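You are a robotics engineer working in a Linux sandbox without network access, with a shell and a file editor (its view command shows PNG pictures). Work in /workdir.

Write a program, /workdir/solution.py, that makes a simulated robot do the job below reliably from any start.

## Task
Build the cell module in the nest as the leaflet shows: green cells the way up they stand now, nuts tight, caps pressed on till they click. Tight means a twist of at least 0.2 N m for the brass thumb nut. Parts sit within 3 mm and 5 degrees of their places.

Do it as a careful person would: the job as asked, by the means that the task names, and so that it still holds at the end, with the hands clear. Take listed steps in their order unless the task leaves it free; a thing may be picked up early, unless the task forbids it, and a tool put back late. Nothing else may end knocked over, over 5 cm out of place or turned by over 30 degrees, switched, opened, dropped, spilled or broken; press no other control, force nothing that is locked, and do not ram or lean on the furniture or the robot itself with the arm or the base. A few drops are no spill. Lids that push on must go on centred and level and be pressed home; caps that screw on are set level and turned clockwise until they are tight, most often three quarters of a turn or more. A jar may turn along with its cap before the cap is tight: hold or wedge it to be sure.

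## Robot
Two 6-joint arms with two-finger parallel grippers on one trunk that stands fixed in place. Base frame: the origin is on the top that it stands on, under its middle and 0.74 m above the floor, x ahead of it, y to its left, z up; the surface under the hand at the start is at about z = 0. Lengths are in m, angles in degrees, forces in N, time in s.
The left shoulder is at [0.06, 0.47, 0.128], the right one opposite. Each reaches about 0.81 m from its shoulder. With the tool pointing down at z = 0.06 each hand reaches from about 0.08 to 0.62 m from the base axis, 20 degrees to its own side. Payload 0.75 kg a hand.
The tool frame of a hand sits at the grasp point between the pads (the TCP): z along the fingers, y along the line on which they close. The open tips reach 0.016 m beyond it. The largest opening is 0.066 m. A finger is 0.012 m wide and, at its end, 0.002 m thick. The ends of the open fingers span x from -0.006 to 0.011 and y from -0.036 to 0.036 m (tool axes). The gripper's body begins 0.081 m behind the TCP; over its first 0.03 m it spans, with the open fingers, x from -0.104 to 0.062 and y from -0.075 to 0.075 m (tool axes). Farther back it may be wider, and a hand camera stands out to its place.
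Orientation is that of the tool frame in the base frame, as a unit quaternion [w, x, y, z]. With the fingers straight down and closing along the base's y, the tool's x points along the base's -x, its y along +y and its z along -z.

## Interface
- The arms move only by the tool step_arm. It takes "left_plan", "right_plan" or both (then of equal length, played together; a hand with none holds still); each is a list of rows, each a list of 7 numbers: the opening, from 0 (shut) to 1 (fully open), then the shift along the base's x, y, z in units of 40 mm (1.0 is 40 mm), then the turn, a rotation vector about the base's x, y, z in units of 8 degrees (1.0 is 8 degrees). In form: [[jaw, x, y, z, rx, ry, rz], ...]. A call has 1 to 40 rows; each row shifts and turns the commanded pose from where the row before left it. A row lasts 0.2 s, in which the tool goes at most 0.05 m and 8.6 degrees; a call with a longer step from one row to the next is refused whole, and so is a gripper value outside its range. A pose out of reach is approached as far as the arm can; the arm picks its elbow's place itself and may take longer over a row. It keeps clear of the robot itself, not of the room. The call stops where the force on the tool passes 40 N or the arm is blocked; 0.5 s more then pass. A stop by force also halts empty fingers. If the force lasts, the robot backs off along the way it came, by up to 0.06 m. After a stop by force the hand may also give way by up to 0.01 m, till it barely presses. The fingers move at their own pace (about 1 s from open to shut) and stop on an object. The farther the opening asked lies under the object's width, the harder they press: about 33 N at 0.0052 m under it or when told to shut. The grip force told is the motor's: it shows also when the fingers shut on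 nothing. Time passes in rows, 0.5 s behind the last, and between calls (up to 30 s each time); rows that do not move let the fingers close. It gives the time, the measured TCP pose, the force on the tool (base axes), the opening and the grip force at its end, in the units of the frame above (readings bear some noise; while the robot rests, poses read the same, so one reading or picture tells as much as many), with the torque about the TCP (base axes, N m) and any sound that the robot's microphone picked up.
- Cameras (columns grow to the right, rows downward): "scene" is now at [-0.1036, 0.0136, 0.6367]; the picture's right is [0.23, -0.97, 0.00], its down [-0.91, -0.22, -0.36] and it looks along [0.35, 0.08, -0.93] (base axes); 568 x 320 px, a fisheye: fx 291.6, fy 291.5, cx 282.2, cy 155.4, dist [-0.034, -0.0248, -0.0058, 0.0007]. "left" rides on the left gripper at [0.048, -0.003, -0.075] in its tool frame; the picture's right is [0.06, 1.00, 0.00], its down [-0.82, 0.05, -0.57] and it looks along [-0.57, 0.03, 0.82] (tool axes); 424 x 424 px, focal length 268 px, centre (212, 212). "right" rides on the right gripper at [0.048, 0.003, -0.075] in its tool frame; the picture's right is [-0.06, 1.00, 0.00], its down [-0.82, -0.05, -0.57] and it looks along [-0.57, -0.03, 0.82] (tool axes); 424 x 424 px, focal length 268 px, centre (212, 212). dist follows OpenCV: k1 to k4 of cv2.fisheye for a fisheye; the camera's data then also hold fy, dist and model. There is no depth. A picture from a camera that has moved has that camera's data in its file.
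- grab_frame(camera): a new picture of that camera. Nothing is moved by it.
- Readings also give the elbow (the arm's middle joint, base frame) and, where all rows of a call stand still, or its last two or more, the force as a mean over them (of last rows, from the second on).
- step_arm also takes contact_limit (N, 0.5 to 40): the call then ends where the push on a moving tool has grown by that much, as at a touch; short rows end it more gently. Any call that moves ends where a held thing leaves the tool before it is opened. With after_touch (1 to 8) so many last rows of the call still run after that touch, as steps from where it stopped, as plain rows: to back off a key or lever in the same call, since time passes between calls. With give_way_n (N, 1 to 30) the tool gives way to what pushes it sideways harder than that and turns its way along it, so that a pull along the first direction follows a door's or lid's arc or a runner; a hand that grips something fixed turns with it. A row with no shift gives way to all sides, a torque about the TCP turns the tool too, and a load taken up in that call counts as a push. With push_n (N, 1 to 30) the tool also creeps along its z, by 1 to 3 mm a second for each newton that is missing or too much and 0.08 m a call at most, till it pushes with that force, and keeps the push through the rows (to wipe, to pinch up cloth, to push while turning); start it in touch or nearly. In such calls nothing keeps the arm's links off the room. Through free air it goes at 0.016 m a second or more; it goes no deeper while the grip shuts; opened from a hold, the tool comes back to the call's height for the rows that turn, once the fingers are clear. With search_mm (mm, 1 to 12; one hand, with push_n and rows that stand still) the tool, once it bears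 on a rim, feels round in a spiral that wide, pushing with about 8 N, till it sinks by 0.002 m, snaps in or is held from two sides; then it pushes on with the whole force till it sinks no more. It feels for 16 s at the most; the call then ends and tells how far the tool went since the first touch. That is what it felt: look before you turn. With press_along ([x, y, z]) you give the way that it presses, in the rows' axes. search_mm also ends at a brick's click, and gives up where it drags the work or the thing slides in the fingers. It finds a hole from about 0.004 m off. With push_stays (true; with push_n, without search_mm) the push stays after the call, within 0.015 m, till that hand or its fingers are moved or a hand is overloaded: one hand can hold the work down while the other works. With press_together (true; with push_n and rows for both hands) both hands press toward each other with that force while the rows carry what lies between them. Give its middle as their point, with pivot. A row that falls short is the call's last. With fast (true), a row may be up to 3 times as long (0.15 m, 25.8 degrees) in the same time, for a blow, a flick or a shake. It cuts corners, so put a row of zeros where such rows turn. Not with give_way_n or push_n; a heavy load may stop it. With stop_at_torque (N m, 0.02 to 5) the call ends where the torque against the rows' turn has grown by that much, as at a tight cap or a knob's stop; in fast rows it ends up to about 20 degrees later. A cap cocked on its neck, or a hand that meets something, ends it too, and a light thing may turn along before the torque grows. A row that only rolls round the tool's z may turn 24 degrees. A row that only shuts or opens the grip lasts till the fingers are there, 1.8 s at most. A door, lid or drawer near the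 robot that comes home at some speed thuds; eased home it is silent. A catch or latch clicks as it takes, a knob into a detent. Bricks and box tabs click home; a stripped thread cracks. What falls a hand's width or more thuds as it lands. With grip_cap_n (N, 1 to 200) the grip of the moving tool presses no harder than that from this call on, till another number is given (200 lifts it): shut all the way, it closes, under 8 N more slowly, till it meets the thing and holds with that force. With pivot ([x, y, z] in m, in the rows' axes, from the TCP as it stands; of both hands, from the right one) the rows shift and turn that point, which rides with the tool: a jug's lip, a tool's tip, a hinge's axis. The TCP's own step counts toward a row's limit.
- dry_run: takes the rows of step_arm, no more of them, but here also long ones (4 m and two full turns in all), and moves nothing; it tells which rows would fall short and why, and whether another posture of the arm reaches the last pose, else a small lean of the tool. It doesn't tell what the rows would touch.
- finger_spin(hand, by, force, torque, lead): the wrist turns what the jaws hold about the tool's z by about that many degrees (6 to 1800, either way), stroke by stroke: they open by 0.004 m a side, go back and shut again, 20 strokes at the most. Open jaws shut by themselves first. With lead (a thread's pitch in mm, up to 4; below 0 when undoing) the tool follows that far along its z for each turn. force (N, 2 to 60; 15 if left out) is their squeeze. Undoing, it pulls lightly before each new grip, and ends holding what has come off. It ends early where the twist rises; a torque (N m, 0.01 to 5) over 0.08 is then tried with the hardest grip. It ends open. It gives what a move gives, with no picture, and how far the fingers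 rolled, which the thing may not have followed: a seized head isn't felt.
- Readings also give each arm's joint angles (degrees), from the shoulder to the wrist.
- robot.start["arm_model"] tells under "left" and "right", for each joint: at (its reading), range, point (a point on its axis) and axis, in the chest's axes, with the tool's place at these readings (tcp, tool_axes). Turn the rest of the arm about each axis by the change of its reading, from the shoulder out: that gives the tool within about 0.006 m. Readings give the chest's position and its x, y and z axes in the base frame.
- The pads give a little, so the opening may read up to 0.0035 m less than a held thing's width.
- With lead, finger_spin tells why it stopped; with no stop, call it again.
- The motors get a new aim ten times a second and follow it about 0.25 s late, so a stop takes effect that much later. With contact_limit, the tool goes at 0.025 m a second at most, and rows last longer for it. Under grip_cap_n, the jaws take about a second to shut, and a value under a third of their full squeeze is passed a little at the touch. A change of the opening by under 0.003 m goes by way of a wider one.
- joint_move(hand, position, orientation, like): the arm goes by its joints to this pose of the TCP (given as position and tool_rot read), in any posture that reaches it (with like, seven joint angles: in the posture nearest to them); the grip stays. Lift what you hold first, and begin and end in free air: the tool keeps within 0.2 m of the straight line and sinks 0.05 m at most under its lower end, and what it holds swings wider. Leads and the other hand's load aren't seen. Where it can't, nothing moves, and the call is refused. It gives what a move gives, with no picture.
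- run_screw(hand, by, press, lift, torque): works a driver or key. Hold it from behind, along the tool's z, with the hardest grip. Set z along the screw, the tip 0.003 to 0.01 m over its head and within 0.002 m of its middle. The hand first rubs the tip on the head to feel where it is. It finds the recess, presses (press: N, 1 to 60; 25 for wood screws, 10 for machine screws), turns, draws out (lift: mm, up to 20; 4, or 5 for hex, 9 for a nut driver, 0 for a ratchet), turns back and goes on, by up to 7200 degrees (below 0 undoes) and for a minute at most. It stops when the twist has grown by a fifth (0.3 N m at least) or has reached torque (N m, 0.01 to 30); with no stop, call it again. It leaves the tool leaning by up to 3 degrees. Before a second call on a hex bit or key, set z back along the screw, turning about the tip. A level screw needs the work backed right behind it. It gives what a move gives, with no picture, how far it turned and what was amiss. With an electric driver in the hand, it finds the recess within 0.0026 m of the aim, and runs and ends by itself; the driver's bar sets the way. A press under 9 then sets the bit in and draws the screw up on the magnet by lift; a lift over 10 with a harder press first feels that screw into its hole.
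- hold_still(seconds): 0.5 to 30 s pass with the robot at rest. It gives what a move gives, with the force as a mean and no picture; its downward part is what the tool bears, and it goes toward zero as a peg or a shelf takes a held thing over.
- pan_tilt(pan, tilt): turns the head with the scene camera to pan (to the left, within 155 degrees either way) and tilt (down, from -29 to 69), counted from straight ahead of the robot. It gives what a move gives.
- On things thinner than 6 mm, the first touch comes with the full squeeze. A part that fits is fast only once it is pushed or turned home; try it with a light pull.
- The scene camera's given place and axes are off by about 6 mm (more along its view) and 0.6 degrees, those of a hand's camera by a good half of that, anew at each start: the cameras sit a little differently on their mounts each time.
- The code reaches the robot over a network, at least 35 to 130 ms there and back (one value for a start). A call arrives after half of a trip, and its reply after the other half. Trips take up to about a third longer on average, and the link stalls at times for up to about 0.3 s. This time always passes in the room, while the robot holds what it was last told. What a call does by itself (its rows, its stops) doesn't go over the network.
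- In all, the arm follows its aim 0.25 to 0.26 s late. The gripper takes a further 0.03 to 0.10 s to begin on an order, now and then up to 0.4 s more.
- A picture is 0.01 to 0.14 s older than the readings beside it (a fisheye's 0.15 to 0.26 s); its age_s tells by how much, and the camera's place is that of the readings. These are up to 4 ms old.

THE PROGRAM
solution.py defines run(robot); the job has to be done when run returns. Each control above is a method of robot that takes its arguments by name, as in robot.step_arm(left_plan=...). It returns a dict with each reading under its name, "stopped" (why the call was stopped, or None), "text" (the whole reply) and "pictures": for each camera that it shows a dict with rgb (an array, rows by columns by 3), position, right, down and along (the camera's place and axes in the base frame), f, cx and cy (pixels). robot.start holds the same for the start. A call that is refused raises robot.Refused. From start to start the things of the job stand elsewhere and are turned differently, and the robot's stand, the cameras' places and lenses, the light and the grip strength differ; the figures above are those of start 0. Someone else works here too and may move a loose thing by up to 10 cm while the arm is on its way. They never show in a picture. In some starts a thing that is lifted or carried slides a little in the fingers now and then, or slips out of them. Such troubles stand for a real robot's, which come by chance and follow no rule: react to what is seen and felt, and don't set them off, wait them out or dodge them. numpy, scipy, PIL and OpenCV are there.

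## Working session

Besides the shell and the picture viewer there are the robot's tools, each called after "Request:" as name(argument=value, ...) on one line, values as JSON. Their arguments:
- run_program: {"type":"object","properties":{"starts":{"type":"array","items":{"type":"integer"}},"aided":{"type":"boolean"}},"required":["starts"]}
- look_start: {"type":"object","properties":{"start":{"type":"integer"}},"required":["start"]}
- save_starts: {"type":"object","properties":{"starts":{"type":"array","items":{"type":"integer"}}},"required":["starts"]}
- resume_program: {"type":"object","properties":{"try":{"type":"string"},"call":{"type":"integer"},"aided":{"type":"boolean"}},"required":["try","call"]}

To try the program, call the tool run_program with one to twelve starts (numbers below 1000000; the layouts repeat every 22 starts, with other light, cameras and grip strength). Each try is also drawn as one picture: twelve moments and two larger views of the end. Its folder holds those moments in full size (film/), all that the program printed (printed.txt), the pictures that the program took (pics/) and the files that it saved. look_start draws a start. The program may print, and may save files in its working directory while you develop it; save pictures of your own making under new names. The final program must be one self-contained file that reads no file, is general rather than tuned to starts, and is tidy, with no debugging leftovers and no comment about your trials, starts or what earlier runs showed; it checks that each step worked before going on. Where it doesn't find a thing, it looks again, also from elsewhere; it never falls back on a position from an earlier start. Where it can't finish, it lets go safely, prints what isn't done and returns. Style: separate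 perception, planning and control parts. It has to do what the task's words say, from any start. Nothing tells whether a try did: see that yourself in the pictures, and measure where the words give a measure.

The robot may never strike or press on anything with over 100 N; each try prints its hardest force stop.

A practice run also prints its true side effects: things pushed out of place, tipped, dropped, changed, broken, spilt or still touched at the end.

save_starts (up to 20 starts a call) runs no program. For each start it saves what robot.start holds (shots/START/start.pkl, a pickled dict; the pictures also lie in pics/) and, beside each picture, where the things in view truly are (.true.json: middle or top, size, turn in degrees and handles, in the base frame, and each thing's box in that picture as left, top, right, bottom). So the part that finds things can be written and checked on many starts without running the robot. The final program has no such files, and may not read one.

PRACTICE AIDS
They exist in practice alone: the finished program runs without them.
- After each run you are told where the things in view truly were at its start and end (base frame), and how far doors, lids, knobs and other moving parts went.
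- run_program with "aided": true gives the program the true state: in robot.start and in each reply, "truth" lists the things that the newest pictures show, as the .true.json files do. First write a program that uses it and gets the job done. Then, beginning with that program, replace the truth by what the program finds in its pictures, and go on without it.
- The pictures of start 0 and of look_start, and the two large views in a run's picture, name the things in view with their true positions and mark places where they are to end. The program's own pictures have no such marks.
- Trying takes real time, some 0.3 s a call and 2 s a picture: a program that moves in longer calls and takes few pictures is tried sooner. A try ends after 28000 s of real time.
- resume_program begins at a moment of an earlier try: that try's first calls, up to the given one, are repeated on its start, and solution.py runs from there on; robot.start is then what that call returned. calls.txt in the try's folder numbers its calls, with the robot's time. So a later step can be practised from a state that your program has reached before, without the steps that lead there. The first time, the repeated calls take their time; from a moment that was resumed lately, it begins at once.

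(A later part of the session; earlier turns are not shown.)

```bash
cd /workdir && cat src/70_job.py src/48_seats.py
```

```text
# ======================================================================================
# Control: looking for things
# ======================================================================================

# Where the left hand looks from: x, y, z, heading, pitch and roll. The right hand mirrors it.
SURVEY = np.array([(220, 120, 270, 0, -30, 0), (240, 200, 190, -35, 5, 25), (340, 160, 160, -70, 25, -20),
                   (260, 130, 200, -95, 10, 20), (140, 200, 220, -90, -30, 0), (70, 190, 220, -100, -5, 0),
                   (130, 130, 230, -175, 0, 0), (220, 360, 270, -120, -30, 0), (380, 280, 270, -170, -30, 0),
                   (380, 40, 270, -170, -30, 0), (460, 200, 270, 90, -30, 0), (380, 440, 270, 150, -30, 0),
                   (400, 400, 270, 30, -10, 0)])
SURVEY_CHANGES = ((-30, -30, -30, 25, 10, 0), (20, 30, -20, -25, 10, 0), (0, 0, 0, 0, 0, 0))
HEAD_POSES = ((0, 62), (15, 56), (-15, 68))
FLOORS = (0, 18, 36, 54, 72)


class Scout:
    """Takes the cameras round the bench to find the things."""

    def __init__(self, rig, bench, handler):
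        self.rig, self.bench, self.handler = rig, bench, handler
        self.survey_changes = itertools.cycle(SURVEY_CHANGES)
        self.headings = itertools.count(0, 37)

    def tour(self, arm, stations):
        """Looks from some stations high over the bench, of which nothing need be known."""
        views = []
        for station in stations:
            arm.swing(arm.model.joints(mirrored(arm.model.side, *station)))
            arm.set_fingers(FULL_OPENING)
            views.append(arm.look())
        arm.swing(arm.model.joints(mirrored(arm.model.side, *PARKED)))
        return views

    def survey(self, head_pose):
        """Finds the nest, calibrates the arms, and takes stock of the bench."""
        rig, bench = self.rig, self.bench
        for arm in rig.arms:
            self.tour(arm, [])
        overview = rig.look(*head_pose)
        if not bench.find_nest(overview):
            raise Setback("the nest is not in sight")
        views = [view for arm in rig.arms for view in self.tour(arm, SURVEY)]
        if bench.calibrate(overview, views, rig.models) < 0.48:
            raise Setback("the hand cameras do not agree with the head camera")
        bench.find_leaflet([overview, *views])
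        bench.take_stock([overview, *views])
        bench.recalibrate(views, rig.models)
        bench.note_way_up(views)

    def look_from(self, number, pose):
        arm = self.rig.arms[number]
        arm.jaw = 1.0
        self.handler.travel(arm, pose)
        return arm.look()

    def look_round(self, place, distance):
        """Views of a place from four sides, which differ from one time to the next."""
        first = next(self.headings)
        looks = [plan_look(place, sights_round(first + heading, distance), self.bench.things, self.rig.models)
                 for heading in range(0, 360, 90)]
        return [self.look_from(*look) for look in sorted(filter(None, looks), key=lambda look: look[0])]

    def take_stock(self, views, area=BENCH):
        self.bench.forget_vanished(views)
        for floor in FLOORS:
            self.bench.take_stock(views, area, floor)

    def look_everywhere(self):
        views, stations = [], SURVEY + next(self.survey_changes)
        for number, model in enumerate(self.rig.models):
            poses = [mirrored(model.side, *station) for station in stations]
            views += [self.look_from(number, pose) for pose in poses if model.reaches(pose)]
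        self.take_stock(views)

    def search(self, lost, seat):
        """Looks for a lost thing round its last place, and then farther and farther off."""
        bench, goal = self.bench, seat.goal(self.bench)
        at_seat = lost.name == seat.name and length((lost.pose - goal)[:2, 3]) < 20
        place = goal[:3, 3] if at_seat else lost.centre * (1, 1, 0) + 20 * Z
        for distance in (240, 330):
            if lost.name in bench.missing():
                views = self.look_round(place, distance)
                if at_seat and bench.find_over(lost, like_pose(lost, goal, lost.pose), seat.mouth + 3, views) > STOCK[lost.name][1]:
                    bench.add(lost)
                self.take_stock(views, Chart(place[:2] - 0.7 * distance, place[:2] + 0.7 * distance, 2.0))
        if lost.name in bench.missing():
            self.look_everywhere()

    def inspect(self, thing):
        """Looks at the ends of a cell or cap, the upper one first, until it is sure which is which."""
        outwards = sorted((thing.pose[:3, 2], -thing.pose[:3, 2]), key=lambda outward: -outward[2])
        for outward in outwards:
            if thing in self.bench.unsure and outward[2] > -0.5:
                end = thing.centre + outward * thing.shape.centre[2]
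                if look := plan_look(end, sights_of_end(outward), self.bench.things, self.rig.models):
                    views = [self.look_from(*look)]
                    if not self.bench.confirm(thing, views):
                        raise Setback(f"the {thing.name} is not where it was", thing)
                    self.bench.tell_ends(thing, views)


# ======================================================================================
# Control: the job
# ======================================================================================

MOST_STEPS = 20


class Builder:
    """Fills the seats in their order. Each step starts from what is known of the bench, so after
    a setback the next step simply takes up the job as it then stands."""

    def __init__(self, robot):
        self.rig, self.bench = Rig(robot), Bench()
        self.handler = Handler(self.rig, self.bench)
        self.scout = Scout(self.rig, self.bench, self.handler)
        self.trouble = None

    def attempt(self, action, *arguments):
        """Tells whether an action went through without a setback."""
        try:
            action(*arguments)
            return True
        except Setback as setback:
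            self.trouble = setback
            self.handler.shun_last_aim()
            if setback.thing in self.bench.things:
                self.bench.forget(setback.thing)
            return False

    def step(self, seat):
        """Does the next thing that a seat needs."""
        bench, handler = self.bench, self.handler
        for arm in self.rig.arms:
            handler.free(arm)
        while bench.lost:
            self.scout.search(bench.lost.pop(), seat)
        if not bench.loose(seat.name):
            self.scout.look_everywhere()
        for part in bench.loose(seat.name):
            self.scout.inspect(part)
            if seat.holds(bench, part):
                return self.fasten(part, seat)
        self.carry(seat)

    def carry(self, seat):
        parts = self.bench.loose(seat.name)
        if not parts:
            raise Setback(f"the {seat.name} cannot be found")
        move = plan_for_seat(self.bench, seat, self.rig.models)
        if move is None:
            raise Setback(f"there is no way to grip the {seat.name}", parts[0])
        arm = self.handler.pick(move)
        if move.final:
            self.handler.insert(arm, move, seat)
        else:
            self.handler.set_down(arm, move.end, move.release)

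    def fasten(self, part, seat):
        if seat.name == "nut":
            self.handler.tighten(part, seat)
        if seat.name.endswith("cap") and CLICK not in self.rig.heard:
            self.handler.press(part, seat)
        part.pose = seat.goal(self.bench)
        self.bench.module.append(part)
        for model in self.rig.models:
            model.shunned.clear()

    def build(self):
        module, steps = self.bench.module, [0] * len(SEATS)
        if not any(self.attempt(self.scout.survey, head_pose) for head_pose in HEAD_POSES):
            return
        if self.bench.missing():
            self.attempt(self.scout.look_everywhere)
        while len(module) < len(SEATS) and steps[len(module)] < MOST_STEPS:
            steps[len(module)] += 1
            self.attempt(self.step, SEATS[len(module)])

    def withdraw(self):
        """Lets go of everything and takes the hands clear."""
        for arm in self.rig.arms:
            self.handler.free(arm)
            self.handler.park(arm)


def run(robot):
    builder = Builder(robot)
    builder.build()
    trouble, undone = builder.trouble, [seat.name for seat in SEATS[len(builder.bench.module):]]
    if not any(builder.attempt(builder.withdraw) for _ in range(3)):
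        print(f"The hands could not be taken clear: {builder.trouble}.")
    print(f"Not fitted: {', '.join(undone)}. Last trouble: {trouble}." if undone else "The module is built.")
# ======================================================================================
# Planning: the module as the leaflet shows it
# ======================================================================================


class Seat:
    """A place in the module: the part's pose in the frame of what bears it, the height above that
    pose at which it first meets something, the height at which it is let go, and by how much it
    may stand proud after that."""

    def __init__(self, name, bearer, pose, mouth, release=0.0, proud=4.2):
        self.name, self.bearer, self.pose = name, bearer, pose
        self.mouth, self.release, self.proud = mouth, release, proud

    def goal(self, bench):
        return bench.named(self.bearer)[0].pose @ self.pose

    def holds(self, bench, thing):
        misses = thing.corners - thing.at(like_pose(thing, self.goal(bench), thing.pose)).corners
        return (thing.name == self.name and length(misses[:, :2]).max() < 4
                and misses[:, 2].mean() < self.proud and np.ptp(misses[:, 2]) < 5)


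PLATE_Z, BAR_Z = STUD_SHOULDER, STUD_SHOULDER + PLATE_TOP
BAR_X, NUT_Z, CAP_Z = STUD_X - BAR_STUD_X, BAR_Z + BAR_TOP, BAR_Z + POST_FOOT
SEATS = [Seat("carrier", "nest", level(0, 0, NEST_FLOOR), NEST_TOP - NEST_FLOOR),
         *(Seat("cell", "carrier", level(x, y, POCKET_FLOOR), CARRIER_TOP - POCKET_FLOOR, 15, 6) for x, y in POCKETS),
         Seat("plate", "carrier", level(0, 0, PLATE_Z), STUD_TOP - PLATE_Z),
         Seat("copper bar", "carrier", level(-BAR_X, 0, BAR_Z, 180), STUD_TOP - BAR_Z),
         Seat("aluminium bar", "carrier", level(BAR_X, 0, BAR_Z), STUD_TOP - BAR_Z),
         *(Seat("nut", "carrier", level(x, 0, NUT_Z), STUD_TOP - NUT_Z, 7.5, 12.5) for x in (-STUD_X, STUD_X)),
         Seat("black cap", "carrier", level(-BAR_X - POST_X, 0, CAP_Z), POST_TOP - POST_FOOT, 0, 4.5),
         Seat("red cap", "carrier", level(BAR_X + POST_X, 0, CAP_Z), POST_TOP - POST_FOOT, 0, 4.5)]


def like_pose(thing, goal, like):
    """The pose that is as good as the goal for a thing, and is turned most like a given one."""
    if thing.name in ROUND:
        upright = turn_onto(like[:3, 2], goal[:3, 2]) @ like[:3, :3]
        return frame(goal[:3, 3], upright)
    return min(likenesses(thing.name, goal), key=lambda pose: length(step_between(pose, like)))


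def reaching_over(thing, others, margin=0.0, depth=0.0):
    """Those of the others that reach over a thing, or at most so deep into it."""
    terrain, found = Terrain([thing], thing.centre), []
    for other in others:
        points = carry(other.pose, other.shape.points)
        heights = terrain.height(points, margin)
        if ((heights > 0) & (points[:, 2] > heights - depth)).any():
            found.append(other)
    return found


def topmost(thing, bench):
    """The thing itself or, if others lie on it, the one that has to be taken off first."""
    pile = [thing]
    while above := reaching_over(pile[-1], [other for other in bench.loose() if other not in pile]):
        pile.append(above[0])
    return pile[-1]


def finished_module(bench):
    carrier = make("carrier", SEATS[0].goal(bench))
    return [carrier, *(make(seat.name, carrier.pose @ seat.pose) for seat in SEATS[1:])]


def hemmed_in(bench, models):
    """The loose parts that would be hard to grip once the module stands in the nest."""
    fixed = bench.without(*bench.loose()) + finished_module(bench)
    return [thing for thing in bench.loose() if thing.name != "carrier"
            and Site(thing.name, likenesses(thing.name, thing.pose), grips_of(thing.name), fixed, models).costs.min() > 5]


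def plan_clearing(bench, things, models):
    """A carry that takes the first of the things that can be moved to a free place."""
    moves = (plan_move(bench, [topmost(thing, bench)], None, models, finished_module(bench)) for thing in things)
    return next(filter(None, moves), None)


def plan_for_seat(bench, seat, models):
    """The next carry towards filling a seat. It may clear away what would be hemmed in, or what
    lies in the seat, on the part, or too close beside it."""
    part = make(seat.name, seat.goal(bench))
    blockers = reaching_over(part, bench.loose(), 1.5, 2 * part.shape.centre[2] + 2)
    wanted = blockers or bench.loose(seat.name)
    ready = [thing for thing in wanted
             if thing.name == seat.name and topmost(thing, bench) is thing and set(blockers) <= {thing}]
    gaps = {thing: Obstacles(wanted).gaps(thing.corners, 40).min() for thing in bench.loose() if thing not in ready}
    goal, neighbours = shifted(part.pose, Z * seat.release), sorted((thing for thing in gaps if gaps[thing] < 40), key=gaps.get)
    return (not bench.module and plan_clearing(bench, hemmed_in(bench, models), models)
            or ready and plan_move(bench, ready, goal, models)
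            or plan_clearing(bench, neighbours, models)
            or plan_move(bench, wanted[:1], None if blockers else goal, models))
```

```bash
cd /workdir && cat src/40_bench.py
```

```text
# ======================================================================================
# Perception: what is known of the bench
# ======================================================================================

# How many things there are of each name, and the credibility that a find must have.
STOCK = {"rack": (1, 0.15), "carrier": (1, 0.45), "plate": (1, 0.45), "cell": (12, 0.3), "nut": (2, 0.3),
         "red cap": (1, 0.25), "copper bar": (1, 0.4), "aluminium bar": (1, 0.45), "black cap": (1, 0.45)}
ROUND = ("cell", "nut", "red cap", "black cap")
SCENE_SPREAD = np.array([4, 4, 6, 0.5, 0.5, 0.5])

# The rim of a cap's open end, and of a cell's flat end, is brighter than the middle of that end
# by more than this (a logarithm).
OPEN_END_MARK, FLAT_END_MARK = 0.36, -0.15


def upright_guess(thing, spread):
    """A thing that seems to stand on the bench is put level on it; others may still tilt."""
    if thing.tilt < 6 and abs(thing.pose[2, 3]) < 2.5:
        thing.pose = level(*thing.pose[:2, 3], 0, yaw_of(thing.pose[:3, 0]))
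        return sliding(thing, spread, spread)
    return Guess(thing, (spread, spread, 1, 2, 2, spread))


class Bench:
    """The things that have been found. Some are fitted in the module, and of some cells and caps
    it is unsure which end is which. Lost things are kept for their last place."""

    def __init__(self):
        self.things, self.module, self.unsure, self.lost = list(STANDS), [], set(), []
        self.flat_end_up = True

    def named(self, *names):
        return [thing for thing in self.things if thing.name in names]

    def loose(self, *names):
        return [thing for thing in self.named(*names or STOCK)
                if thing not in self.module and thing.name not in FIXTURES]

    def without(self, *things):
        return [thing for thing in self.things if thing not in things]

    def missing(self):
        return [name for name, (count, _) in STOCK.items() if len(self.named(name)) < count]

    def forget(self, thing):
        self.things.remove(thing)
        self.lost.append(thing)

    def find_nest(self, overview):
        """Finds the nest and the rest behind it in the head camera's view."""
        finder = Finder([overview])
        found = [thing for name in ("nest", "rest") for thing in recognise(finder, name, STANDS, 0.1)[:1]]
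        if len(found) == 2:
            adjust([overview], [sliding(thing) for thing in found], [], (3, 3, 2, 2), view_spread=SCENE_SPREAD)
            self.things = [*STANDS, *found]
        return len(found) == 2

    def calibrate(self, overview, views, models):
        """Finds the errors of the arms from their views of the blue rest, and then of the nest too.
        Gives the least share of the edges of either that an arm then meets."""
        marks = nest, rest = self.named("nest", "rest")
        showing = [view for view in views if len(view.edges_in_sight(edge_table([rest]), Obstacles([]))[0]) > 25]
        for model in models:
            adjust([view for view in showing if view.model is model], [sliding(rest, 0.1, 0.1)], [],
                   (60, 50, 40, 30, 20, 15, 10, 7, 5, 3), [model])
        trials = [nest.at(nudged(nest.pose, np.array([x, y, 0, 0, 0, yaw])))
                  for x, y, yaw in itertools.product((-7, -3.5, 0, 3.5, 7), (-5, 0, 5), (-1.5, 0, 1.5))]
        fit(showing, [sliding(trial, 5, 2) for trial in trials], [], (4, 3, 2))
        nest.pose = trials[agreement(showing, trials, [])[0].argmax()].pose
        adjust(showing, [sliding(mark, 5, 1) for mark in marks], marks, (4, 3, 3, 2, 2), models)
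        adjust([overview], [sliding(mark, 0.01, 0.01) for mark in marks], [], (4, 3, 2, 2), view_spread=SCENE_SPREAD)
        for view in views:
            view.update()
        return min(agreement([view for view in showing if view.model is model], marks, marks)[0].min()
                   for model in models)

    def recalibrate(self, views, models):
        """Sharpens the arm models and the poses of the things together."""
        guesses = [upright_guess(thing, 2) for thing in self.named("nest", "rest") + self.loose()]
        adjust(views, guesses, self.things, (3, 2, 2), models)

    def find_leaflet(self, views):
        rest = self.named("rest")[0].pose[:2, 3]
        finder = Finder(views, Chart(rest + (60, -400), rest + (260, 400), 2))
        self.things += recognise(finder, "leaflet", self.things, 0.15)[:1]

    def add(self, thing):
        self.things.append(thing)
        if thing.name == "cell" or thing.name.endswith("cap"):
            self.unsure.add(thing)

    def take_stock(self, views, area=BENCH, floor=0.0):
        """Seeks the missing things in some views."""
        finder = Finder(views, area, floor)
        for name, (count, least) in STOCK.items():
            while name in self.missing() and (found := recognise(finder, name, self.things, least)):
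                for thing in found[:count - len(self.named(name))]:
                    self.add(thing)

    def note_way_up(self, views):
        """Takes the cells that stand now to be the right way up, and notes the look of their tops."""
        standing = [cell for cell in self.named("cell") if cell.tilt < 15]
        marks = [end_marks(views, cell, self.without(cell)) for cell in standing]
        self.flat_end_up = sum((mark[1] - FLAT_END_MARK) * weight[1] for mark, weight in marks) >= 0
        self.unsure -= set(standing)

    def tell_ends(self, thing, views):
        """Turns an unsure thing end for end if the views call for it. Tells whether it was turned."""
        marks, weights = end_marks(views, thing, self.without(thing))
        if thing.name == "cell":
            like_top = marks - FLAT_END_MARK if self.flat_end_up else FLAT_END_MARK - marks
        else:
            like_top = OPEN_END_MARK - marks
        vote = weights * like_top @ (-1, 1)
        if abs(vote) > 0.08:
            self.unsure.discard(thing)
        if vote < -0.08:
            thing.pose = about_middle(thing.name, thing.centre, thing.pose[:3, :3] @ turn(Y * 180))
        return vote < -0.08

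    def forget_vanished(self, views):
        """Forgets the loose things whose tint the views do not show where it should be."""
        for thing in self.loose():
            near = [view for view in views if length(view.eye - thing.centre) < 400]
            shown = body_shown(near, thing, Obstacles(self.without(thing)))
            if len(shown) >= 16 and np.mean(shown) < 0.08:
                self.forget(thing)

    def confirm(self, thing, views):
        """Sharpens a thing's pose in some views, and tells whether it is still there."""
        others = self.without(thing)
        fit(views, [upright_guess(thing, 4)], others, (12, 8, 5, 3, 2, 2))
        return credibility(views, [thing], others)[0] > 0.7 * STOCK[thing.name][1]

    def find_over(self, thing, goal, highest, views, hiding=()):
        """Finds a thing in a goal pose, or stuck at most so high above it, straight or askew.
        Gives its credibility there."""
        heights = np.arange(0, highest, 3.5)
        straight = [thing.at(shifted(goal, Z * height)) for height in heights]
        askew = [thing.at(nudged(goal, np.append(Z * height, 6 * axis))) for height in heights[1::2] for axis in spokes(6)]
        trials, scene = straight + askew, [*self.without(thing), *hiding]
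        fit(views, [Guess(trial, (1, 1, 4, 1.5, 1.5, 1) if trial in straight else (3, 3, 3, 5, 5, 4), frame(trial.centre))
                    for trial in trials], scene, (8, 6, 4, 3, 2, 2))
        scores = credibility(views, trials, scene)
        best = np.argmax(scores - np.append(0.003 * heights, np.full(len(askew), 0.09)))
        thing.pose = trials[best].pose
        return scores[best]

    def find_held(self, view, thing, in_hand):
        """Finds a thing in the fingers, where it may have slid or swung from its last pose in the
        hand. Gives its pose in the hand and the share of its edges that the view confirms."""
        pads = view.tool @ frame((PAD_X, 0, TIP - 6))
        spread = (0.6, 0.4, 0.6, 0.5, 2, 6 if thing.name.endswith("bar") else 0.8)
        changes = list(itertools.product((0, -3, 3, 6, 10), (0, -5, 5, -11, 11, -18, 18)))
        trials = [thing.at(nudged(pads, np.append(-slide * Z, swing * pads[:3, 1])) @ inverse(pads) @ view.tool @ in_hand)
                  for slide, swing in changes]
        near, scene = [view.between_fingers()], [view.fingers, *self.without(thing)]
        fit(near, [Guess(trial, spread, pads) for trial in trials], scene, (9, 6, 4, 3, 2, 2))
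        shares = agreement(near, trials, scene)[0]
        best = np.argmax(shares - np.abs(changes) @ (0.012, 0.004))
        thing.pose = trials[best].pose
        return inverse(view.tool) @ thing.pose, shares[best]

    def find_module(self, view):
        """Sharpens the pose of a close view, and that of the carrier in the nest with all it bears."""
        marks = self.module[:1] + self.named("nest", "rest")
        before = marks[0].pose
        guesses = [sliding(mark, 0.05, 0.02) if mark.name in FIXTURES else sliding(mark, 0.5, 0.3) for mark in marks]
        adjust([view], guesses, self.things, (6, 4, 3, 2, 2), view_spread=3 * VIEW_SPREAD)
        for part in self.module[1:]:
            part.pose = marks[0].pose @ inverse(before) @ part.pose
```

```bash
cd /workdir && cat src/45_planning.py
```

```text
# ======================================================================================
# Planning: clearances, grips and ways
# ======================================================================================

# Grades of room round the fingers: their gap to the thing, their margin to others, the cost.
ROOM = ((7.0, 4.5, 0.0), (4.5, 3.0, 0.7), (2.5, 1.5, 3.0))
BODY_MARGIN, BODY_CLEARANCE, TIP_CLEARANCE = 10.5, 4.0, 1.2
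HOVER_RISE, HOVER_CLEARANCE = 45.0, 18.0
HOP_COST = 5.0
MOST_LEAN_IN_MODULE = 52.0
LEG_SHIFT, LEG_TURN = 32.0, 6.0
SIGHT_ANGLE = 21.0


def finger_points(heights, spacing):
    """Points round both fingers at these tool z, and the side (1 or -1) of each."""
    sections = np.array([(z, *xs, *ys) for z, xs, ys in FINGER[::-1]])
    points = []
    for z in heights:
        x0, x1, y0, y1 = (np.interp(z, sections[:, 0], column) for column in sections.T[1:])
        xs, ys = (np.linspace(a, b, 1 + math.ceil((b - a) / spacing)) for a, b in ((x0, x1), (y0, y1)))
        points += [(x, y, z) for x in xs for y in ys if x in (x0, x1) or y in (y0, y1)]
    return np.vstack([points, np.multiply(points, (1, -1, 1))]), np.repeat([1, -1], len(points))


TIP_POINTS = finger_points((16, 13, 10, 6, 1, -5, -12, -20, -28), 6.5)
ROOT_POINTS = finger_points((-40, -52, -64), 15.0)
PALM_POINTS = surface(PALM, 17.0)
FOREARM_POINTS = surface(FOREARM_SHAPE.solids, 25.0)


def opened(fingers, openings):
    points, sides = fingers
    return points + np.multiply.outer(np.multiply.outer(openings, sides / 2), Y)


def hand_points(opening):
    return np.vstack([opened(TIP_POINTS, opening), opened(ROOT_POINTS, opening), PALM_POINTS])


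def hovering(pose, points, terrain):
    """The pose raised until the points are well clear of everything."""
    return shifted(pose, Z * max(HOVER_RISE, HOVER_CLEARANCE - terrain.clearance(pose, points, BODY_MARGIN)))


class Grips:
    """Ways to hold a thing: tool poses in its frame, with the width between the pads, a cost,
    and by how much the line of closing may slope."""

    def __init__(self, tools, widths, costs, slopes):
        self.tools, self.widths, self.costs, self.slopes = map(np.array, (tools, widths, costs, slopes))


def pinches(name):
    """Where a thing may be pinched: the point, the line of closing, the width, how far the
    fingertips reach beyond the point, and a cost."""
    if name == "cell":
        return [(z * Z, Y, 2 * CELL_RADIUS, beyond, cost)
                for z, beyond, cost in ((56, 9, 0), (59, 6, 0.5), (45, 6, 2), (33, 6, 2), (12, 6, 3), (33, 3, 5))]
    if name == "nut":
        return [(z * Z, Y, 2 * NUT_RADIUS, beyond, cost) for z, beyond, cost in ((9, 5, 0), (10, 3.5, 1.5), (9, 2, 4))]
    if name.endswith("cap"):
        return [(z * Z, Y, 2 * CAP_RADIUS, beyond, cost) for z, beyond, cost in ((11, 6, 0), (12, 3.5, 0.7), (7, 3.5, 1))]
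    if name == "carrier":
        return (slab_pinches((0, -12, 12, -28, 28), CARRIER_WIDE, ((23, 7, 0),))
                + edge_pinches((0,), CARRIER_WIDE, CARRIER_TOP))
    if name == "plate":
        return (slab_pinches((0, -12, 12, -28, 28, -50, 50), CARRIER_WIDE, ((6, 3.5, 0), (7.5, 3, 1), (4, 3.5, 1)))
                + edge_pinches((0, -40, 40), CARRIER_WIDE, PLATE_TOP))
    posts = [(POST_X * X + z * Z, turn(Z * yaw) @ Y, 2 * POST_RADIUS, beyond, cost + abs(math.sin(math.radians(yaw))))
             for yaw in range(0, 360, 15) for z, beyond, cost in ((17.5, 4.5, 0), (19, 3.5, 0.7))]
    return (posts + slab_pinches((8, -30, 30), BAR_WIDE, ((2.5, 3, 3), (1, 2, 4)))
            + edge_pinches((8, -30, 30), BAR_WIDE, BAR_TOP))


def slab_pinches(xs, wide, depths):
    return [(x * X + z * Z, side * Y, wide, beyond, cost + abs(x) / 12)
            for x in xs for side in (-1, 1) for z, beyond, cost in depths]


def edge_pinches(xs, wide, thick):
    """Pinches across the thickness of a slab, for when it stands on a long edge."""
    return [(np.array([x, edge * (wide / 2 - 4), thick / 2]), side * Z, thick, 4, 4 + abs(x) / 12)
            for x in xs for edge in (-1, 1) for side in (-1, 1)]


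@functools.cache
def grips_of(name):
    """The grips from all sides at which the hand is clear of the thing itself. Those at which
    the fingers would catch on it if they came a little too low cost more."""
    own, grips = Obstacles([make(name, np.eye(4))]), []
    for point, closing, width, beyond, cost in pinches(name):
        fingers = opened(TIP_POINTS, width + 2)
        body = np.vstack([opened(ROOT_POINTS, width + 7), PALM_POINTS])
        across = -Y * np.sign(point[1]) if closing[2] else -Z
        for spin in np.arange(-40, 41, 20) if closing[2] else np.arange(-180, 180, 7.5 if name in ROUND else 10):
            approach = turn(closing * spin) @ across
            tool = frame(point, np.column_stack([np.cross(closing, approach), closing, approach]))
            tool = tool @ frame((0 if name == "nut" else -PAD_X, 0, beyond - TIP))
            if own.gaps(carry(tool, fingers), 3).min() > 0.3 and own.gaps(carry(tool, body), 9).min() > 8:
                catching = own.gaps(carry(tool, fingers) + 3 * across, 3).min() < 0.3
                grips.append((tool, width, cost + 2 * catching, 48 if closing[2] else 33))
    return Grips(*zip(*grips))


def likenesses(name, pose):
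    """The poses in which a thing looks and fits the same as in this one."""
    if name in ROUND:
        across = np.cross(Z, pose[:3, 2])
        spin = yaw_of(across @ pose[:3, :3]) if length(across) > 0.05 else 0
        return np.array([pose @ level(0, 0, 0, spin + yaw) for yaw in range(0, 360, 15)])
    return np.array([pose @ level(0, 0, 0, yaw) for yaw in ((0,) if name.endswith("bar") else (0, 180))])


def posture_cost(model, tools, rises):
    """How awkward some tool poses are for an arm that must also hover above them."""
    above = tools.copy()
    above[:, 2, 3] += rises
    joints = model.joints(above)
    costs = (1.5 * ramp(joints[:, 2], 48, 28) ** 2 + ramp(joints[:, 4], 45, 15) + ramp(joints[:, 4], 105, 122)
             + (joints[:, 3] / 110) ** 2 + (joints[:, 5] / 190) ** 4)
    for pose in model.shunned:
        alike = np.einsum("nij,ij->n", tools[:, :3, :3], pose[:3, :3]) > 1 + 2 * math.cos(math.radians(25))
        costs += 2.5 * (alike & (length(tools[:, :2, 3] - pose[:2, 3]) < 50))
    steady = np.abs(joints - model.joints(tools)).max(1) < 45
    return np.where(model.reaches(tools) & model.reaches(above) & steady, costs, np.inf)


class Site:
    """A thing's pose, and for each arm and grip what it costs to hold the thing there."""

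    def __init__(self, name, poses, grips, others, models, most_lean=82):
        self.poses, self.grips = poses, grips
        tools = poses[:, None] @ grips.tools
        lean, roll = angle_between(tools[..., :3, 2], -Z), np.abs(angle_between(tools[..., :3, 1], Z) - 90)
        usable = (lean < most_lean) & (roll < grips.slopes)
        usable[usable] = np.any([model.reaches(tools[usable]) for model in models], axis=0)
        self.gaps, costs = np.zeros(usable.shape), np.full((len(models), *usable.shape), np.inf)
        if usable.any():
            terrain = Terrain(others, poses[0, :3, 3])
            widths = np.broadcast_to(grips.widths, usable.shape)[usable]
            self.gaps[usable], room, rises = self.room(terrain, tools[usable], widths)
            rises = np.maximum(rises, hovering(poses[0], SHAPES[name].points, terrain)[2, 3] - poses[0, 2, 3])
            common = room + (lean[usable] / 40) ** 2 + np.minimum(roll[usable] / 8, 2.2) ** 2
            for number, model in enumerate(models):
                costs[number][usable] = common + posture_cost(model, tools[usable], rises)
        self.best, self.costs = costs.argmin(1), costs.min(1) + grips.costs / 2

    @staticmethod
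    def room(terrain, tools, widths):
        """For each tool pose: the fingers' gap, the cost of the room there, and the rise to hover."""
        body = np.minimum(terrain.clearance(tools, PALM_POINTS, BODY_MARGIN),
                          terrain.clearance(tools, opened(ROOT_POINTS, widths + 8), BODY_MARGIN))
        gaps, costs = np.zeros(len(tools)), np.full(len(tools), np.inf)
        for gap, margin, cost in ROOM:
            rest = np.flatnonzero(np.isinf(costs) & (body > BODY_CLEARANCE))
            fingers = opened(TIP_POINTS, np.minimum(widths[rest] + 2 * gap, FULL_OPENING))
            free = rest[terrain.clearance(tools[rest], fingers, margin) > TIP_CLEARANCE]
            gaps[free], costs[free] = gap, cost
        lowest = np.minimum(body, terrain.clearance(tools, opened(TIP_POINTS, widths + 8), BODY_MARGIN))
        return gaps, costs + ramp(body, 20, BODY_CLEARANCE), np.maximum(HOVER_RISE, HOVER_CLEARANCE - lowest)

    def choice(self, arm, grip):
        """The likeness of the pose that suits an arm and a grip, and the fingers' opening there."""
        best = self.best[arm, grip]
        return self.poses[best], min(self.grips.widths[grip] + 2 * self.gaps[best, grip], FULL_OPENING)


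class Move:
    """One carry of a thing, from a site to another, and the cost of the route that it begins."""

    def __init__(self, thing, source, target, cost, final):
        costs = source.costs + target.costs
        self.arm, grip = np.unravel_index(costs.argmin(), costs.shape)
        self.thing, self.cost, self.final = thing, cost, final
        self.grip, self.width = source.grips.tools[grip], source.grips.widths[grip]
        self.start, self.opening = source.choice(self.arm, grip)
        self.end, self.release = target.choice(self.arm, grip)


def free_spots(things, radius, count):
    """Places on the bench with room for a thing, the most central first."""
    terrain = Terrain(things)
    room = cv2.distanceTransform((terrain.heights == 0).astype(np.uint8), cv2.DIST_L2, 5) * terrain.chart.step
    places = terrain.chart.points(0)
    within = (places[..., 0] > 50 + radius / 2) & (places[..., 0] < 440) & (np.abs(places[..., 1] + 50) < 330)
    scores = np.minimum(room - radius, 45) / 45 - length((places - (170, 0, 0)) * (0.7, 1, 1)) / 350 + 2
    found = peaks(np.where(within & (room > radius + 12), scores, 0)[None], terrain.chart, 0, 75)
    return [np.array([x, y, 0]) for _, _, x, y in found[:count]]


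def resting_poses(thing, others):
    """Poses in which a thing can be put down on the bench for a new grip. A flat thing that has
    to be turned over may be let go on an edge, from where it tips onto its underside."""
    ways_up = [np.eye(3)]
    if thing.tilt > 45:
        ways_up.append(thing.resting_axes)
        if thing.name in ROUND:
            ways_up.append(on_its_side(0))
        else:
            ways_up += [turn(axis * tilt) for axis in (X, -X, Y, -Y) for tilt in (35, 52)]
    ways_up = [turn(Z * yaw) @ axes for axes in ways_up
               for yaw in range(0, 360, 360 if thing.name in ROUND and abs(axes[2, 2]) > 0.99 else 45)]
    radius = length((thing.shape.corners - thing.shape.centre) * (1, 1, thing.tilt > 45)).max()
    spots = free_spots(others, radius, max(3, 40 // (len(ways_up) + 3)))
    return [thing.laid(spot, axes).pose for spot in spots for axes in ways_up]


def plan_rest(load, others, model):
    """The pose in which an arm best puts down its load, and the fingers' opening there."""
    thing = load.thing
    grips, stable = Grips([inverse(load.in_hand)], [load.opening + 1], [0], [60]), resting_poses(thing, others)
    for poses in (stable, [thing.laid(pose[:3, 3] * (1, 1, 0), thing.pose[:3, :3]).pose for pose in stable]):
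        sites = [Site(thing.name, likenesses(thing.name, pose), grips, others, [model]) for pose in poses]
        usable = [site for site in sites if site.costs.min() < np.inf]
        if usable:
            return min(usable, key=lambda site: site.costs.min()).choice(0, 0)
    return None


def plan_move(bench, things, goal, models, to_come=()):
    """The first carry of the cheapest route that takes one of the things to the goal, if need be
    by way of the bench. Without a goal, it ends upright on the bench, clear also of the things to come."""
    name, grips = things[0].name, grips_of(things[0].name)

    def site(pose, others, **options):
        return Site(name, likenesses(name, pose), grips, others, models, **options)

    def best_move(targets, remaining):
        costs = np.array([target.costs.ravel() for target in targets])
        routes = np.array([(costs + source.costs.ravel()).min(1) + remaining for source in sources])
        first, second = np.unravel_index(routes.argmin(), routes.shape)
        return Move(things[first], sources[first], targets[second], routes.min(), targets[second] in seats)

    sources = [site(thing.pose, bench.without(thing)) for thing in things]
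    if min(source.costs.min() for source in sources) == np.inf:
        return None
    seats = [] if goal is None else [site(goal, bench.without(things[0]), most_lean=MOST_LEAN_IN_MODULE)]
    moves = [best_move(seats, 0)] if seats else []
    if not moves or moves[0].cost > 1.6 * HOP_COST:
        awkward = max(things, key=lambda thing: thing.tilt)
        others = [*bench.without(awkward), *to_come]
        stops = [site(pose, others) for pose in resting_poses(awkward, [*bench.things, *to_come])]
        moves += [best_move(stops, remaining_costs(stops, seats))] if stops else []
    return min((move for move in moves if move.cost < np.inf), key=lambda move: move.cost, default=None)


def remaining_costs(stops, seats):
    """For each stop on the bench, the cost of getting the thing upright and from there into its seat."""
    tilts = np.array([angle_between(stop.poses[0, :3, 2], Z) for stop in stops])
    costs, tipping = np.array([stop.costs.ravel() for stop in stops]), (tilts > 1) & (tilts < 60)
    remaining = np.where(tilts < 60, tilts / 15, np.inf)
    for seat in seats:
        remaining = HOP_COST + np.where(tipping, remaining + 1, (costs + seat.costs.ravel()).min(1))
    for _ in range(2):
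        onward = (costs + (costs + remaining[:, None]).min(0)).min(1) + HOP_COST
        remaining = np.where(tipping, remaining, np.minimum(remaining, onward))
    return remaining


def plan_reach(point, models):
    """The arm and the tool pose that best reach straight down to a point."""
    tools = np.array([frame(point, tool_axes(heading)) for heading in range(0, 360, 15)])
    costs = np.array([posture_cost(model, tools, HOVER_RISE) for model in models])
    arm, best = np.unravel_index(costs.argmin(), costs.shape)
    return arm, tools[best]


def plan_look(place, sights, things, models):
    """The arm and the tool pose from which a hand camera best sees a place, past its fingers.
    Each sight is a heading, a tilt from the vertical, a distance and a cost. None if none will do."""
    terrain, obstacles, options = Terrain(things), Obstacles(things), []
    for (heading, tilt, distance, cost), (number, model) in itertools.product(sights, enumerate(models)):
        eye = place - distance * tool_axes(heading, tilt)[:, 2]
        tool = frame(eye, tool_axes(heading, tilt - SIGHT_ANGLE)) @ frame(-model.mount[:3, 3])
        if terrain.clearance(tool, hand_points(FULL_OPENING), BODY_MARGIN) > HOVER_CLEARANCE:
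            cost += posture_cost(model, tool[None], 10)[0] + 3 * obstacles.hide(eye, place[None])[0]
            options.append((cost, number, tool))
    cost, number, tool = min(options, key=lambda option: option[0], default=(np.inf, 0, None))
    return (number, tool) if cost < np.inf else None


def sights_round(heading, distance):
    return [(heading + aside, tilt, distance, abs(aside) / 60 + abs(tilt - 28) / 30)
            for aside in range(-40, 41, 20) for tilt in (-15, 5, 18, 28)]


def sights_of_end(outward):
    """Sights of a face that looks along this direction."""
    sights = [(heading, tilt, distance) for heading in yaw_of(-outward) + np.arange(0, 360, 30)
              for tilt in (15, 35, 50, 62) for distance in (150, 190, 240)]
    return [(*sight, 4 + 600 * tool_axes(*sight[:2])[:, 2] @ outward / sight[2]) for sight in sights]


def joint_leg(model, start, end):
    """Joint angles from start (left out) to end, in steps that fit into rows."""
    poses = [model.nominal(start + share * (end - start)) for share in np.linspace(0, 1, 7)]
    steps = np.array([step_between(a, b) for a, b in zip(poses, poses[1:])])
    count = max(1, math.ceil(6 * max(length(steps[:, :3]).max() / LEG_SHIFT, length(steps[:, 3:]).max() / LEG_TURN)))
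    return np.linspace(start, end, count + 1)[1:]


def raised(model, joints, rise):
    """The joints with the tool higher: straight up if that is in reach, else by the shoulder."""
    pose = model.tool(joints)
    if model.reaches(shifted(pose, Z * rise)) and rise < 120:
        return model.joints(shifted(pose, Z * rise))
    radius = max(250, length(pose[:2, 3] - model.shoulder[:2]))
    return joints - np.eye(6)[1] * min(math.degrees(rise / radius), joints[1] - JOINT_LOW[1] - 5)


def plan_way(model, start, end, terrain, points):
    """Legs of joint angles on which the points (in the tool's frame) and the forearm pass
    over the terrain, as low as they can; None if there is no such way."""
    if np.isnan(end).any():
        return None
    lowest = [carry(model.tool(joints), points)[:, 2].min() for joints in (start, end)]
    near = length(model.tool(start)[:2, 3] - model.tool(end)[:2, 3]) < 60
    for height in (0 if near else 80, 100, 125, 160, 200, 270, 350):
        stops = [start, *(raised(model, joints, height - low) if height > low + 2 else joints
                          for joints, low in zip((start, end), lowest)), end]
        across = np.linspace(stops[1], stops[2], 3 * len(joint_leg(model, stops[1], stops[2])) + 1)
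        tools, forearms = np.array([(model.tool(joints), model.links(joints)[1]) for joints in across]).swapaxes(0, 1)
        if (terrain.clearance(tools, points, BODY_MARGIN).min() > 11
                and terrain.clearance(forearms, FOREARM_POINTS, 2 * BODY_MARGIN).min() > 11):
            return [joint_leg(model, a, b) for a, b in zip(stops, stops[1:]) if a is not b]
    return None
```

```bash
cd /workdir && cat dev/trace.py dev/dg.sh dev/ed.py; cat dev/p3.py; cat dev/two.sh
```

```text
import pickle, time, os, traceback, base64, zlib
np.set_printoptions(precision=2, suppress=True, linewidth=200)
_LOG=open('log.txt','w'); _T0=time.process_time()
def log(*a):
    print('[%d]'%Recorder.n,*a,file=_LOG,flush=True)
class Recorder:
    n=0; truth=[]
    def __init__(s, robot):
        s._r = robot; s.start = robot.start; s.Refused = robot.Refused; s._f = open('rec.pkl', 'wb'); s._put(('start', {}, s._strip(robot.start)))
    def _strip(s,r):
        r=dict(r)
        if 'pictures' in r: r['pictures']={c:{k:v for k,v in p.items() if k!='rgb'} for c,p in r['pictures'].items()}
        return r
    def _put(s, x): pickle.dump(x, s._f); s._f.flush()
    def __getattr__(s, name):
        def f(**kw):
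            try: r = getattr(s._r, name)(**kw)
            except s.Refused as e: Recorder.n+=REFUSED_COUNTS; s._put((name, kw, str(e))); log('REFUSED',name,e); raise
            Recorder.n += 1; s._put((name, kw, s._strip(r))); Recorder.last=r
            if r.get('truth'): Recorder.truth=r['truth']
            if name!='grab_frame':
                head=r['text'].split('clock:')[0].strip(); extra=[l for l in r['text'].split('clock:')[-1].split('\n')[1:] if not l.startswith(('left_','right_','chest','head','left joints','right joints'))]
                if r['stopped'] or head not in('','taken') or extra: log('  >>',name,str(r['stopped'])[:75] if name=='step_arm' and len(extra)==1 and not head and r['stopped'] else (head,extra))
            return r
        return f
REFUSED_COUNTS=0
def state(b):
    th=b.bench.things[len(STANDS):]
    return dict(n=Recorder.n,things=[(t.name,{k:v for k,v in vars(t).items() if k not in('name','shape')}) for t in th],module=[th.index(t) for t in b.bench.module],unsure=[i for i,t in enumerate(th) if t in b.bench.unsure],lost=[(t.name,t.pose) for t in b.bench.lost],heard=b.rig.heard,
        arms=[dict(errors=a.model.errors,mount=a.model.mount,command=a.command,jaw=a.jaw,correction=a.correction,joints=a.joints,opening=a.opening,known=a.command_known,load=a.load and (th.index(a.load.thing),a.load.in_hand,a.load.opening)) for a in b.rig.arms])
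def checkpoint(b,tag=''):
    pickle.dump(state(b),open('cp%d.pkl'%Recorder.n,'wb')); log('CHECKPOINT',tag,'cpu %.0f'%(time.process_time()-_T0))
def restore(b,st):
    Recorder.n=st['n']; th=[]
    for n,d in st['things']: t=make(n,d['pose']); vars(t).update(d); th.append(t)
    b.bench.things+=th; m=st['module']; b.bench.module+=[th[k] for k in (m.values() if isinstance(m,dict) else m)]
    b.bench.unsure={th[k] for k in st.get('unsure',[])}; b.bench.lost=[make(*x) for x in st.get('lost',[])]; b.rig.heard=st.get('heard','')
    for a,d in zip(b.rig.arms,st['arms']):
        a.model.errors=d['errors']; a.model.mount=d['mount']; a.command=d['command']; a.jaw=d['jaw']; a.correction=d['correction']; a.command_known=False
        if d.get('load'): a.load=Load(th[d['load'][0]],*d['load'][1:])
def bgr(v,g=0.8): return (np.clip(v.image[...,::-1]*0.62,0,1)**g*255).astype(np.uint8)
def snap(tag,v,things,scene=()):
    S=2; im=cv2.resize(bgr(v),None,fx=S,fy=S,interpolation=cv2.INTER_CUBIC)
    c,_=cv2.findContours(cv2.resize((~v.clear).astype(np.uint8),None,fx=S,fy=S,interpolation=cv2.INTER_NEAREST),cv2.RETR_LIST,cv2.CHAIN_APPROX_SIMPLE); cv2.drawContours(im,c,-1,(255,255,0),1)
    if things:
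        t,px,n=v.edges_in_sight(edge_table(things,True),Obstacles([*things,*scene])); m,s=v.find_edges(px,n,t[:,HUE].astype(int),2)
        for p,a,b in zip(px,m,s): cv2.circle(im,tuple(np.round((p+.5)*S-.5).astype(int).tolist()),1,(255,0,255) if abs(a)<1 and b>.02 else (0,0,255),-1)
    cv2.imwrite('o%04d_%s.jpg'%(Recorder.n,tag),im[::-1,::-1] if v.model else im,[cv2.IMWRITE_JPEG_QUALITY,88])
def P(p): return '%s %s'%(p[:3,3].round(1),turn_vector(p[:3,:3]).round(1))

def wrap(cls,name):
    def deco(f):
        orig=getattr(cls,name) if isinstance(cls,type) else cls[name]
        g=lambda *a,**k: f(orig,*a,**k)
        if isinstance(cls,type): setattr(cls,name,g)
        else: cls[name]=g
        return f
    return deco
CUR=dict(goal=None)
@wrap(globals(),'plan_move')
def _(orig,bench,things,goal,*a,**k):
    m=orig(bench,things,goal,*a,**k)
    if m is None: log('PLAN NONE',things[0].name,[P(t.pose) for t in things])
    else: log('PLAN',m.thing.name,HANDS[m.arm],'cost %.2f'%m.cost,'final' if m.final else 'via '+P(m.end),P(m.start),'lean %.0f %.0f'%tuple(angle_between((p@m.grip)[:3,2],-Z) for p in(m.start,m.end)),'grip',P(m.grip),'open %.0f %.0f'%(m.opening,m.release))
    return m
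@wrap(globals(),'like_pose')
def _(orig,*a):
    CUR['goal']=orig(*a); return CUR['goal']
def off(arm): return step_between(CUR['goal'],arm.load.thing.pose) if CUR['goal'] is not None and arm.load else None
LAST={}
@wrap(Arm,'look')
def _(orig,s):
    LAST['view']=orig(s); return LAST['view']
@wrap(Arm,'read')
def _(orig,s,r):
    s.force=np.array(r[s.hand+'_wrist_force']); return orig(s,r)
@wrap(globals(),'credibility')
def _(orig,views,things,scene):
    sc=orig(views,things,scene); LAST['score']=sc.max()
    for t,x in zip(things,sc): t.score=x
    return sc
@wrap(Handler,'sight')
def _(orig,s,arm):
    g0=arm.load.in_hand; share=orig(s,arm); t=arm.load.thing; v=LAST['view']
    snap('sight',v.between_fingers(),[t,*s.bench.named('nest','rest'),*s.bench.module],[v.fingers,*s.bench.things])
    log('  sight %.2f'%share,'moved',step_between(g0,arm.load.in_hand),'slack',v.slack[:3],'off',off(arm)); return share
@wrap(Handler,'bring')
def _(orig,s,arm,*a,**k):
    r=orig(s,arm,*a,**k); log('    bring',off(arm),arm.force); return r
@wrap(Handler,'set_down')
def _(orig,s,arm,pose,opening):
    CUR['goal']=pose; log('  set_down',P(pose)); return orig(s,arm,pose,opening)
@wrap(Bench,'confirm')
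def _(orig,s,t,views):
    p=t.pose; ok=orig(s,t,views); snap('confirm',views[-1],[t],s.things); log('  confirm',t.name,ok,'%.2f'%t.score,step_between(p,t.pose)); return ok
@wrap(Bench,'find_over')
def _(orig,s,t,goal,hi,views,hiding=()):
    sc=orig(s,t,goal,hi,views,hiding); snap('over',views[-1],[t],[*s.things,*hiding]); m=t.corners-t.at(like_pose(t,goal,t.pose)).corners
    log('  over',t.name,'%.2f'%sc,step_between(goal,t.pose),'side %.1f up %.1f ptp %.1f'%(length(m[:,:2]).max(),m[:,2].mean(),np.ptp(m[:,2])),'slack',views[-1].slack[:3]); return sc
@wrap(Bench,'tell_ends')
def _(orig,s,t,views):
    m=end_marks(views,t,s.without(t)); r=orig(s,t,views); log('  ENDS',t.name,*m,'turned' if r else '','unsure' if t in s.unsure else '',P(t.pose)); return r
@wrap(Bench,'forget')
def _(orig,s,t):
    log('  FORGET',t.name,P(t.pose)); return orig(s,t)
@wrap(Bench,'add')
def _(orig,s,t):
    if Recorder.n>90 or t.tilt>15: log('  found',t.name,'%.2f'%getattr(t,'score',-1),P(t.pose),'tilt %.0f'%t.tilt)
    return orig(s,t)
@wrap(Arm,'roll')
def _(orig,s,a,stride,**k):
    q=s.rolled; r=orig(s,a,stride,**k)
    if a>0: log('    rolled %.1f to %.1f twist %.2f'%(s.rolled-q,s.rolled,s.twist),'%.1f'%s.opening,s.force)
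    return r
@wrap(Arm,'set_fingers')
def _(orig,s,o):
    r=orig(s,o)
    if o==0: log('    shut %.1f'%s.opening,s.force)
    return r
@wrap(Scout,'look_everywhere')
def _(orig,s):
    log('EVERYWHERE',s.bench.missing()); orig(s); log('  missing',s.bench.missing())
@wrap(Setback,'__init__')
def _(orig,s,*a):
    log('SETBACK',a[0]); orig(s,*a)
@wrap(Builder,'step')
def _(orig,s,seat):
    if len(s.bench.module)>=UPTO or Recorder.n>MAXCALLS: raise KeyboardInterrupt
    checkpoint(s,'%d %s t=%.0f'%(len(s.bench.module),seat.name,Recorder.last.get('clock',0) if hasattr(Recorder,'last') else 0)); return orig(s,seat)
@wrap(Builder,'__init__')
def _(orig,s,robot):
    if robot.start['clock']>1:
        eye=dict(position=[0,0,0],right=[1,0,0],down=[0,1,0],along=[0,0,1]); robot.start={**robot.start,'pictures':{h:eye for h in HANDS}}
    orig(s,robot); LAST['builder']=s
    if robot.start['clock']>1:
        j=np.concatenate([np.delete(robot.start[h+'_joint angles'],2) for h in HANDS])
        restore(s,min(STATES,key=lambda st:np.abs(np.concatenate([a['joints'] for a in st['arms']])-j).sum())); s.scout.survey=lambda pose:None
UPTO=99; MAXCALLS=2200
_run=run
def run(robot):
    try: _run(Recorder(robot))
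    except KeyboardInterrupt: print('cut short at',len(LAST['builder'].bench.module))
    except Exception: log(traceback.format_exc()); print(traceback.format_exc()[-600:])
    checkpoint(LAST['builder'],'end')
#!/bin/bash
for d in "$@"; do echo "== $d $(grep CHECKPOINT $d/log.txt | tail -1)"; grep -E "SETBACK|found|REFUSED|EVERY|NONE|Trace|crack|thud" $d/log.txt | sed 's/  */ /g; s/\[ /[/g' | cut -c1-${W:-100}; done
def sub(f,a,b):
    import glob
    f=glob.glob('/workdir/src/%s*'%f)[0] if '/' not in f else f
    s=open(f).read(); assert s.count(a)==1,(f,a,s.count(a)); open(f,'w').write(s.replace(a,b))
from load import *
def desc(m):
    if m is None: return 'NONE'
    a,b=m.start@m.grip,m.end@m.grip
    return '%s%s%.0f/%.0f w%.0f t%.0f c%.1f'%(m.thing.name[:3],'LR'[m.arm],angle_between(a[:3,2],-Z),angle_between(b[:3,2],-Z),m.width,angle_between(m.end[:3,2],Z),m.cost)
def play(b,seat,models):
    out=[]
    for hop in range(6):
        m=plan_for_seat(b,seat,models); out.append(desc(m))
        if m is None: return False,out
        m.thing.pose=m.end
        if m.final: m.thing.pose=seat.goal(b); b.module.append(m.thing); return True,out
        if m.thing.tilt<60: m.thing.pose=m.thing.laid(m.thing.centre*(1,1,0),turn_onto(m.end[:3,2],Z)@m.end[:3,:3]).pose
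    return False,out
if __name__=='__main__':
  for s in list(map(int,sys.argv[2:]) or range(20))[int(sys.argv[1])::2] if sys.argv[2:] else range(int(sys.argv[1]),20,2):
    b,models=loadbench(s); t=time.time(); out=[]
    for seat in SEATS:
        ok,o=play(b,seat,models)
        if not ok or len(o)>1 or float(o[0].split('c')[-1])>2.5: out.append(' '.join(o))
        if not ok: break
    print(s,'%.0fs'%(time.time()-t),' | '.join(out),flush=True)
#!/bin/bash
export OMP_NUM_THREADS=1 OPENBLAS_NUM_THREADS=1
f=$1; shift
python $f 0 "$@" > ../tmp/o1 2>&1 & python $f 1 "$@" > ../tmp/o2 2>&1; wait; cat ../tmp/o1 ../tmp/o2
```

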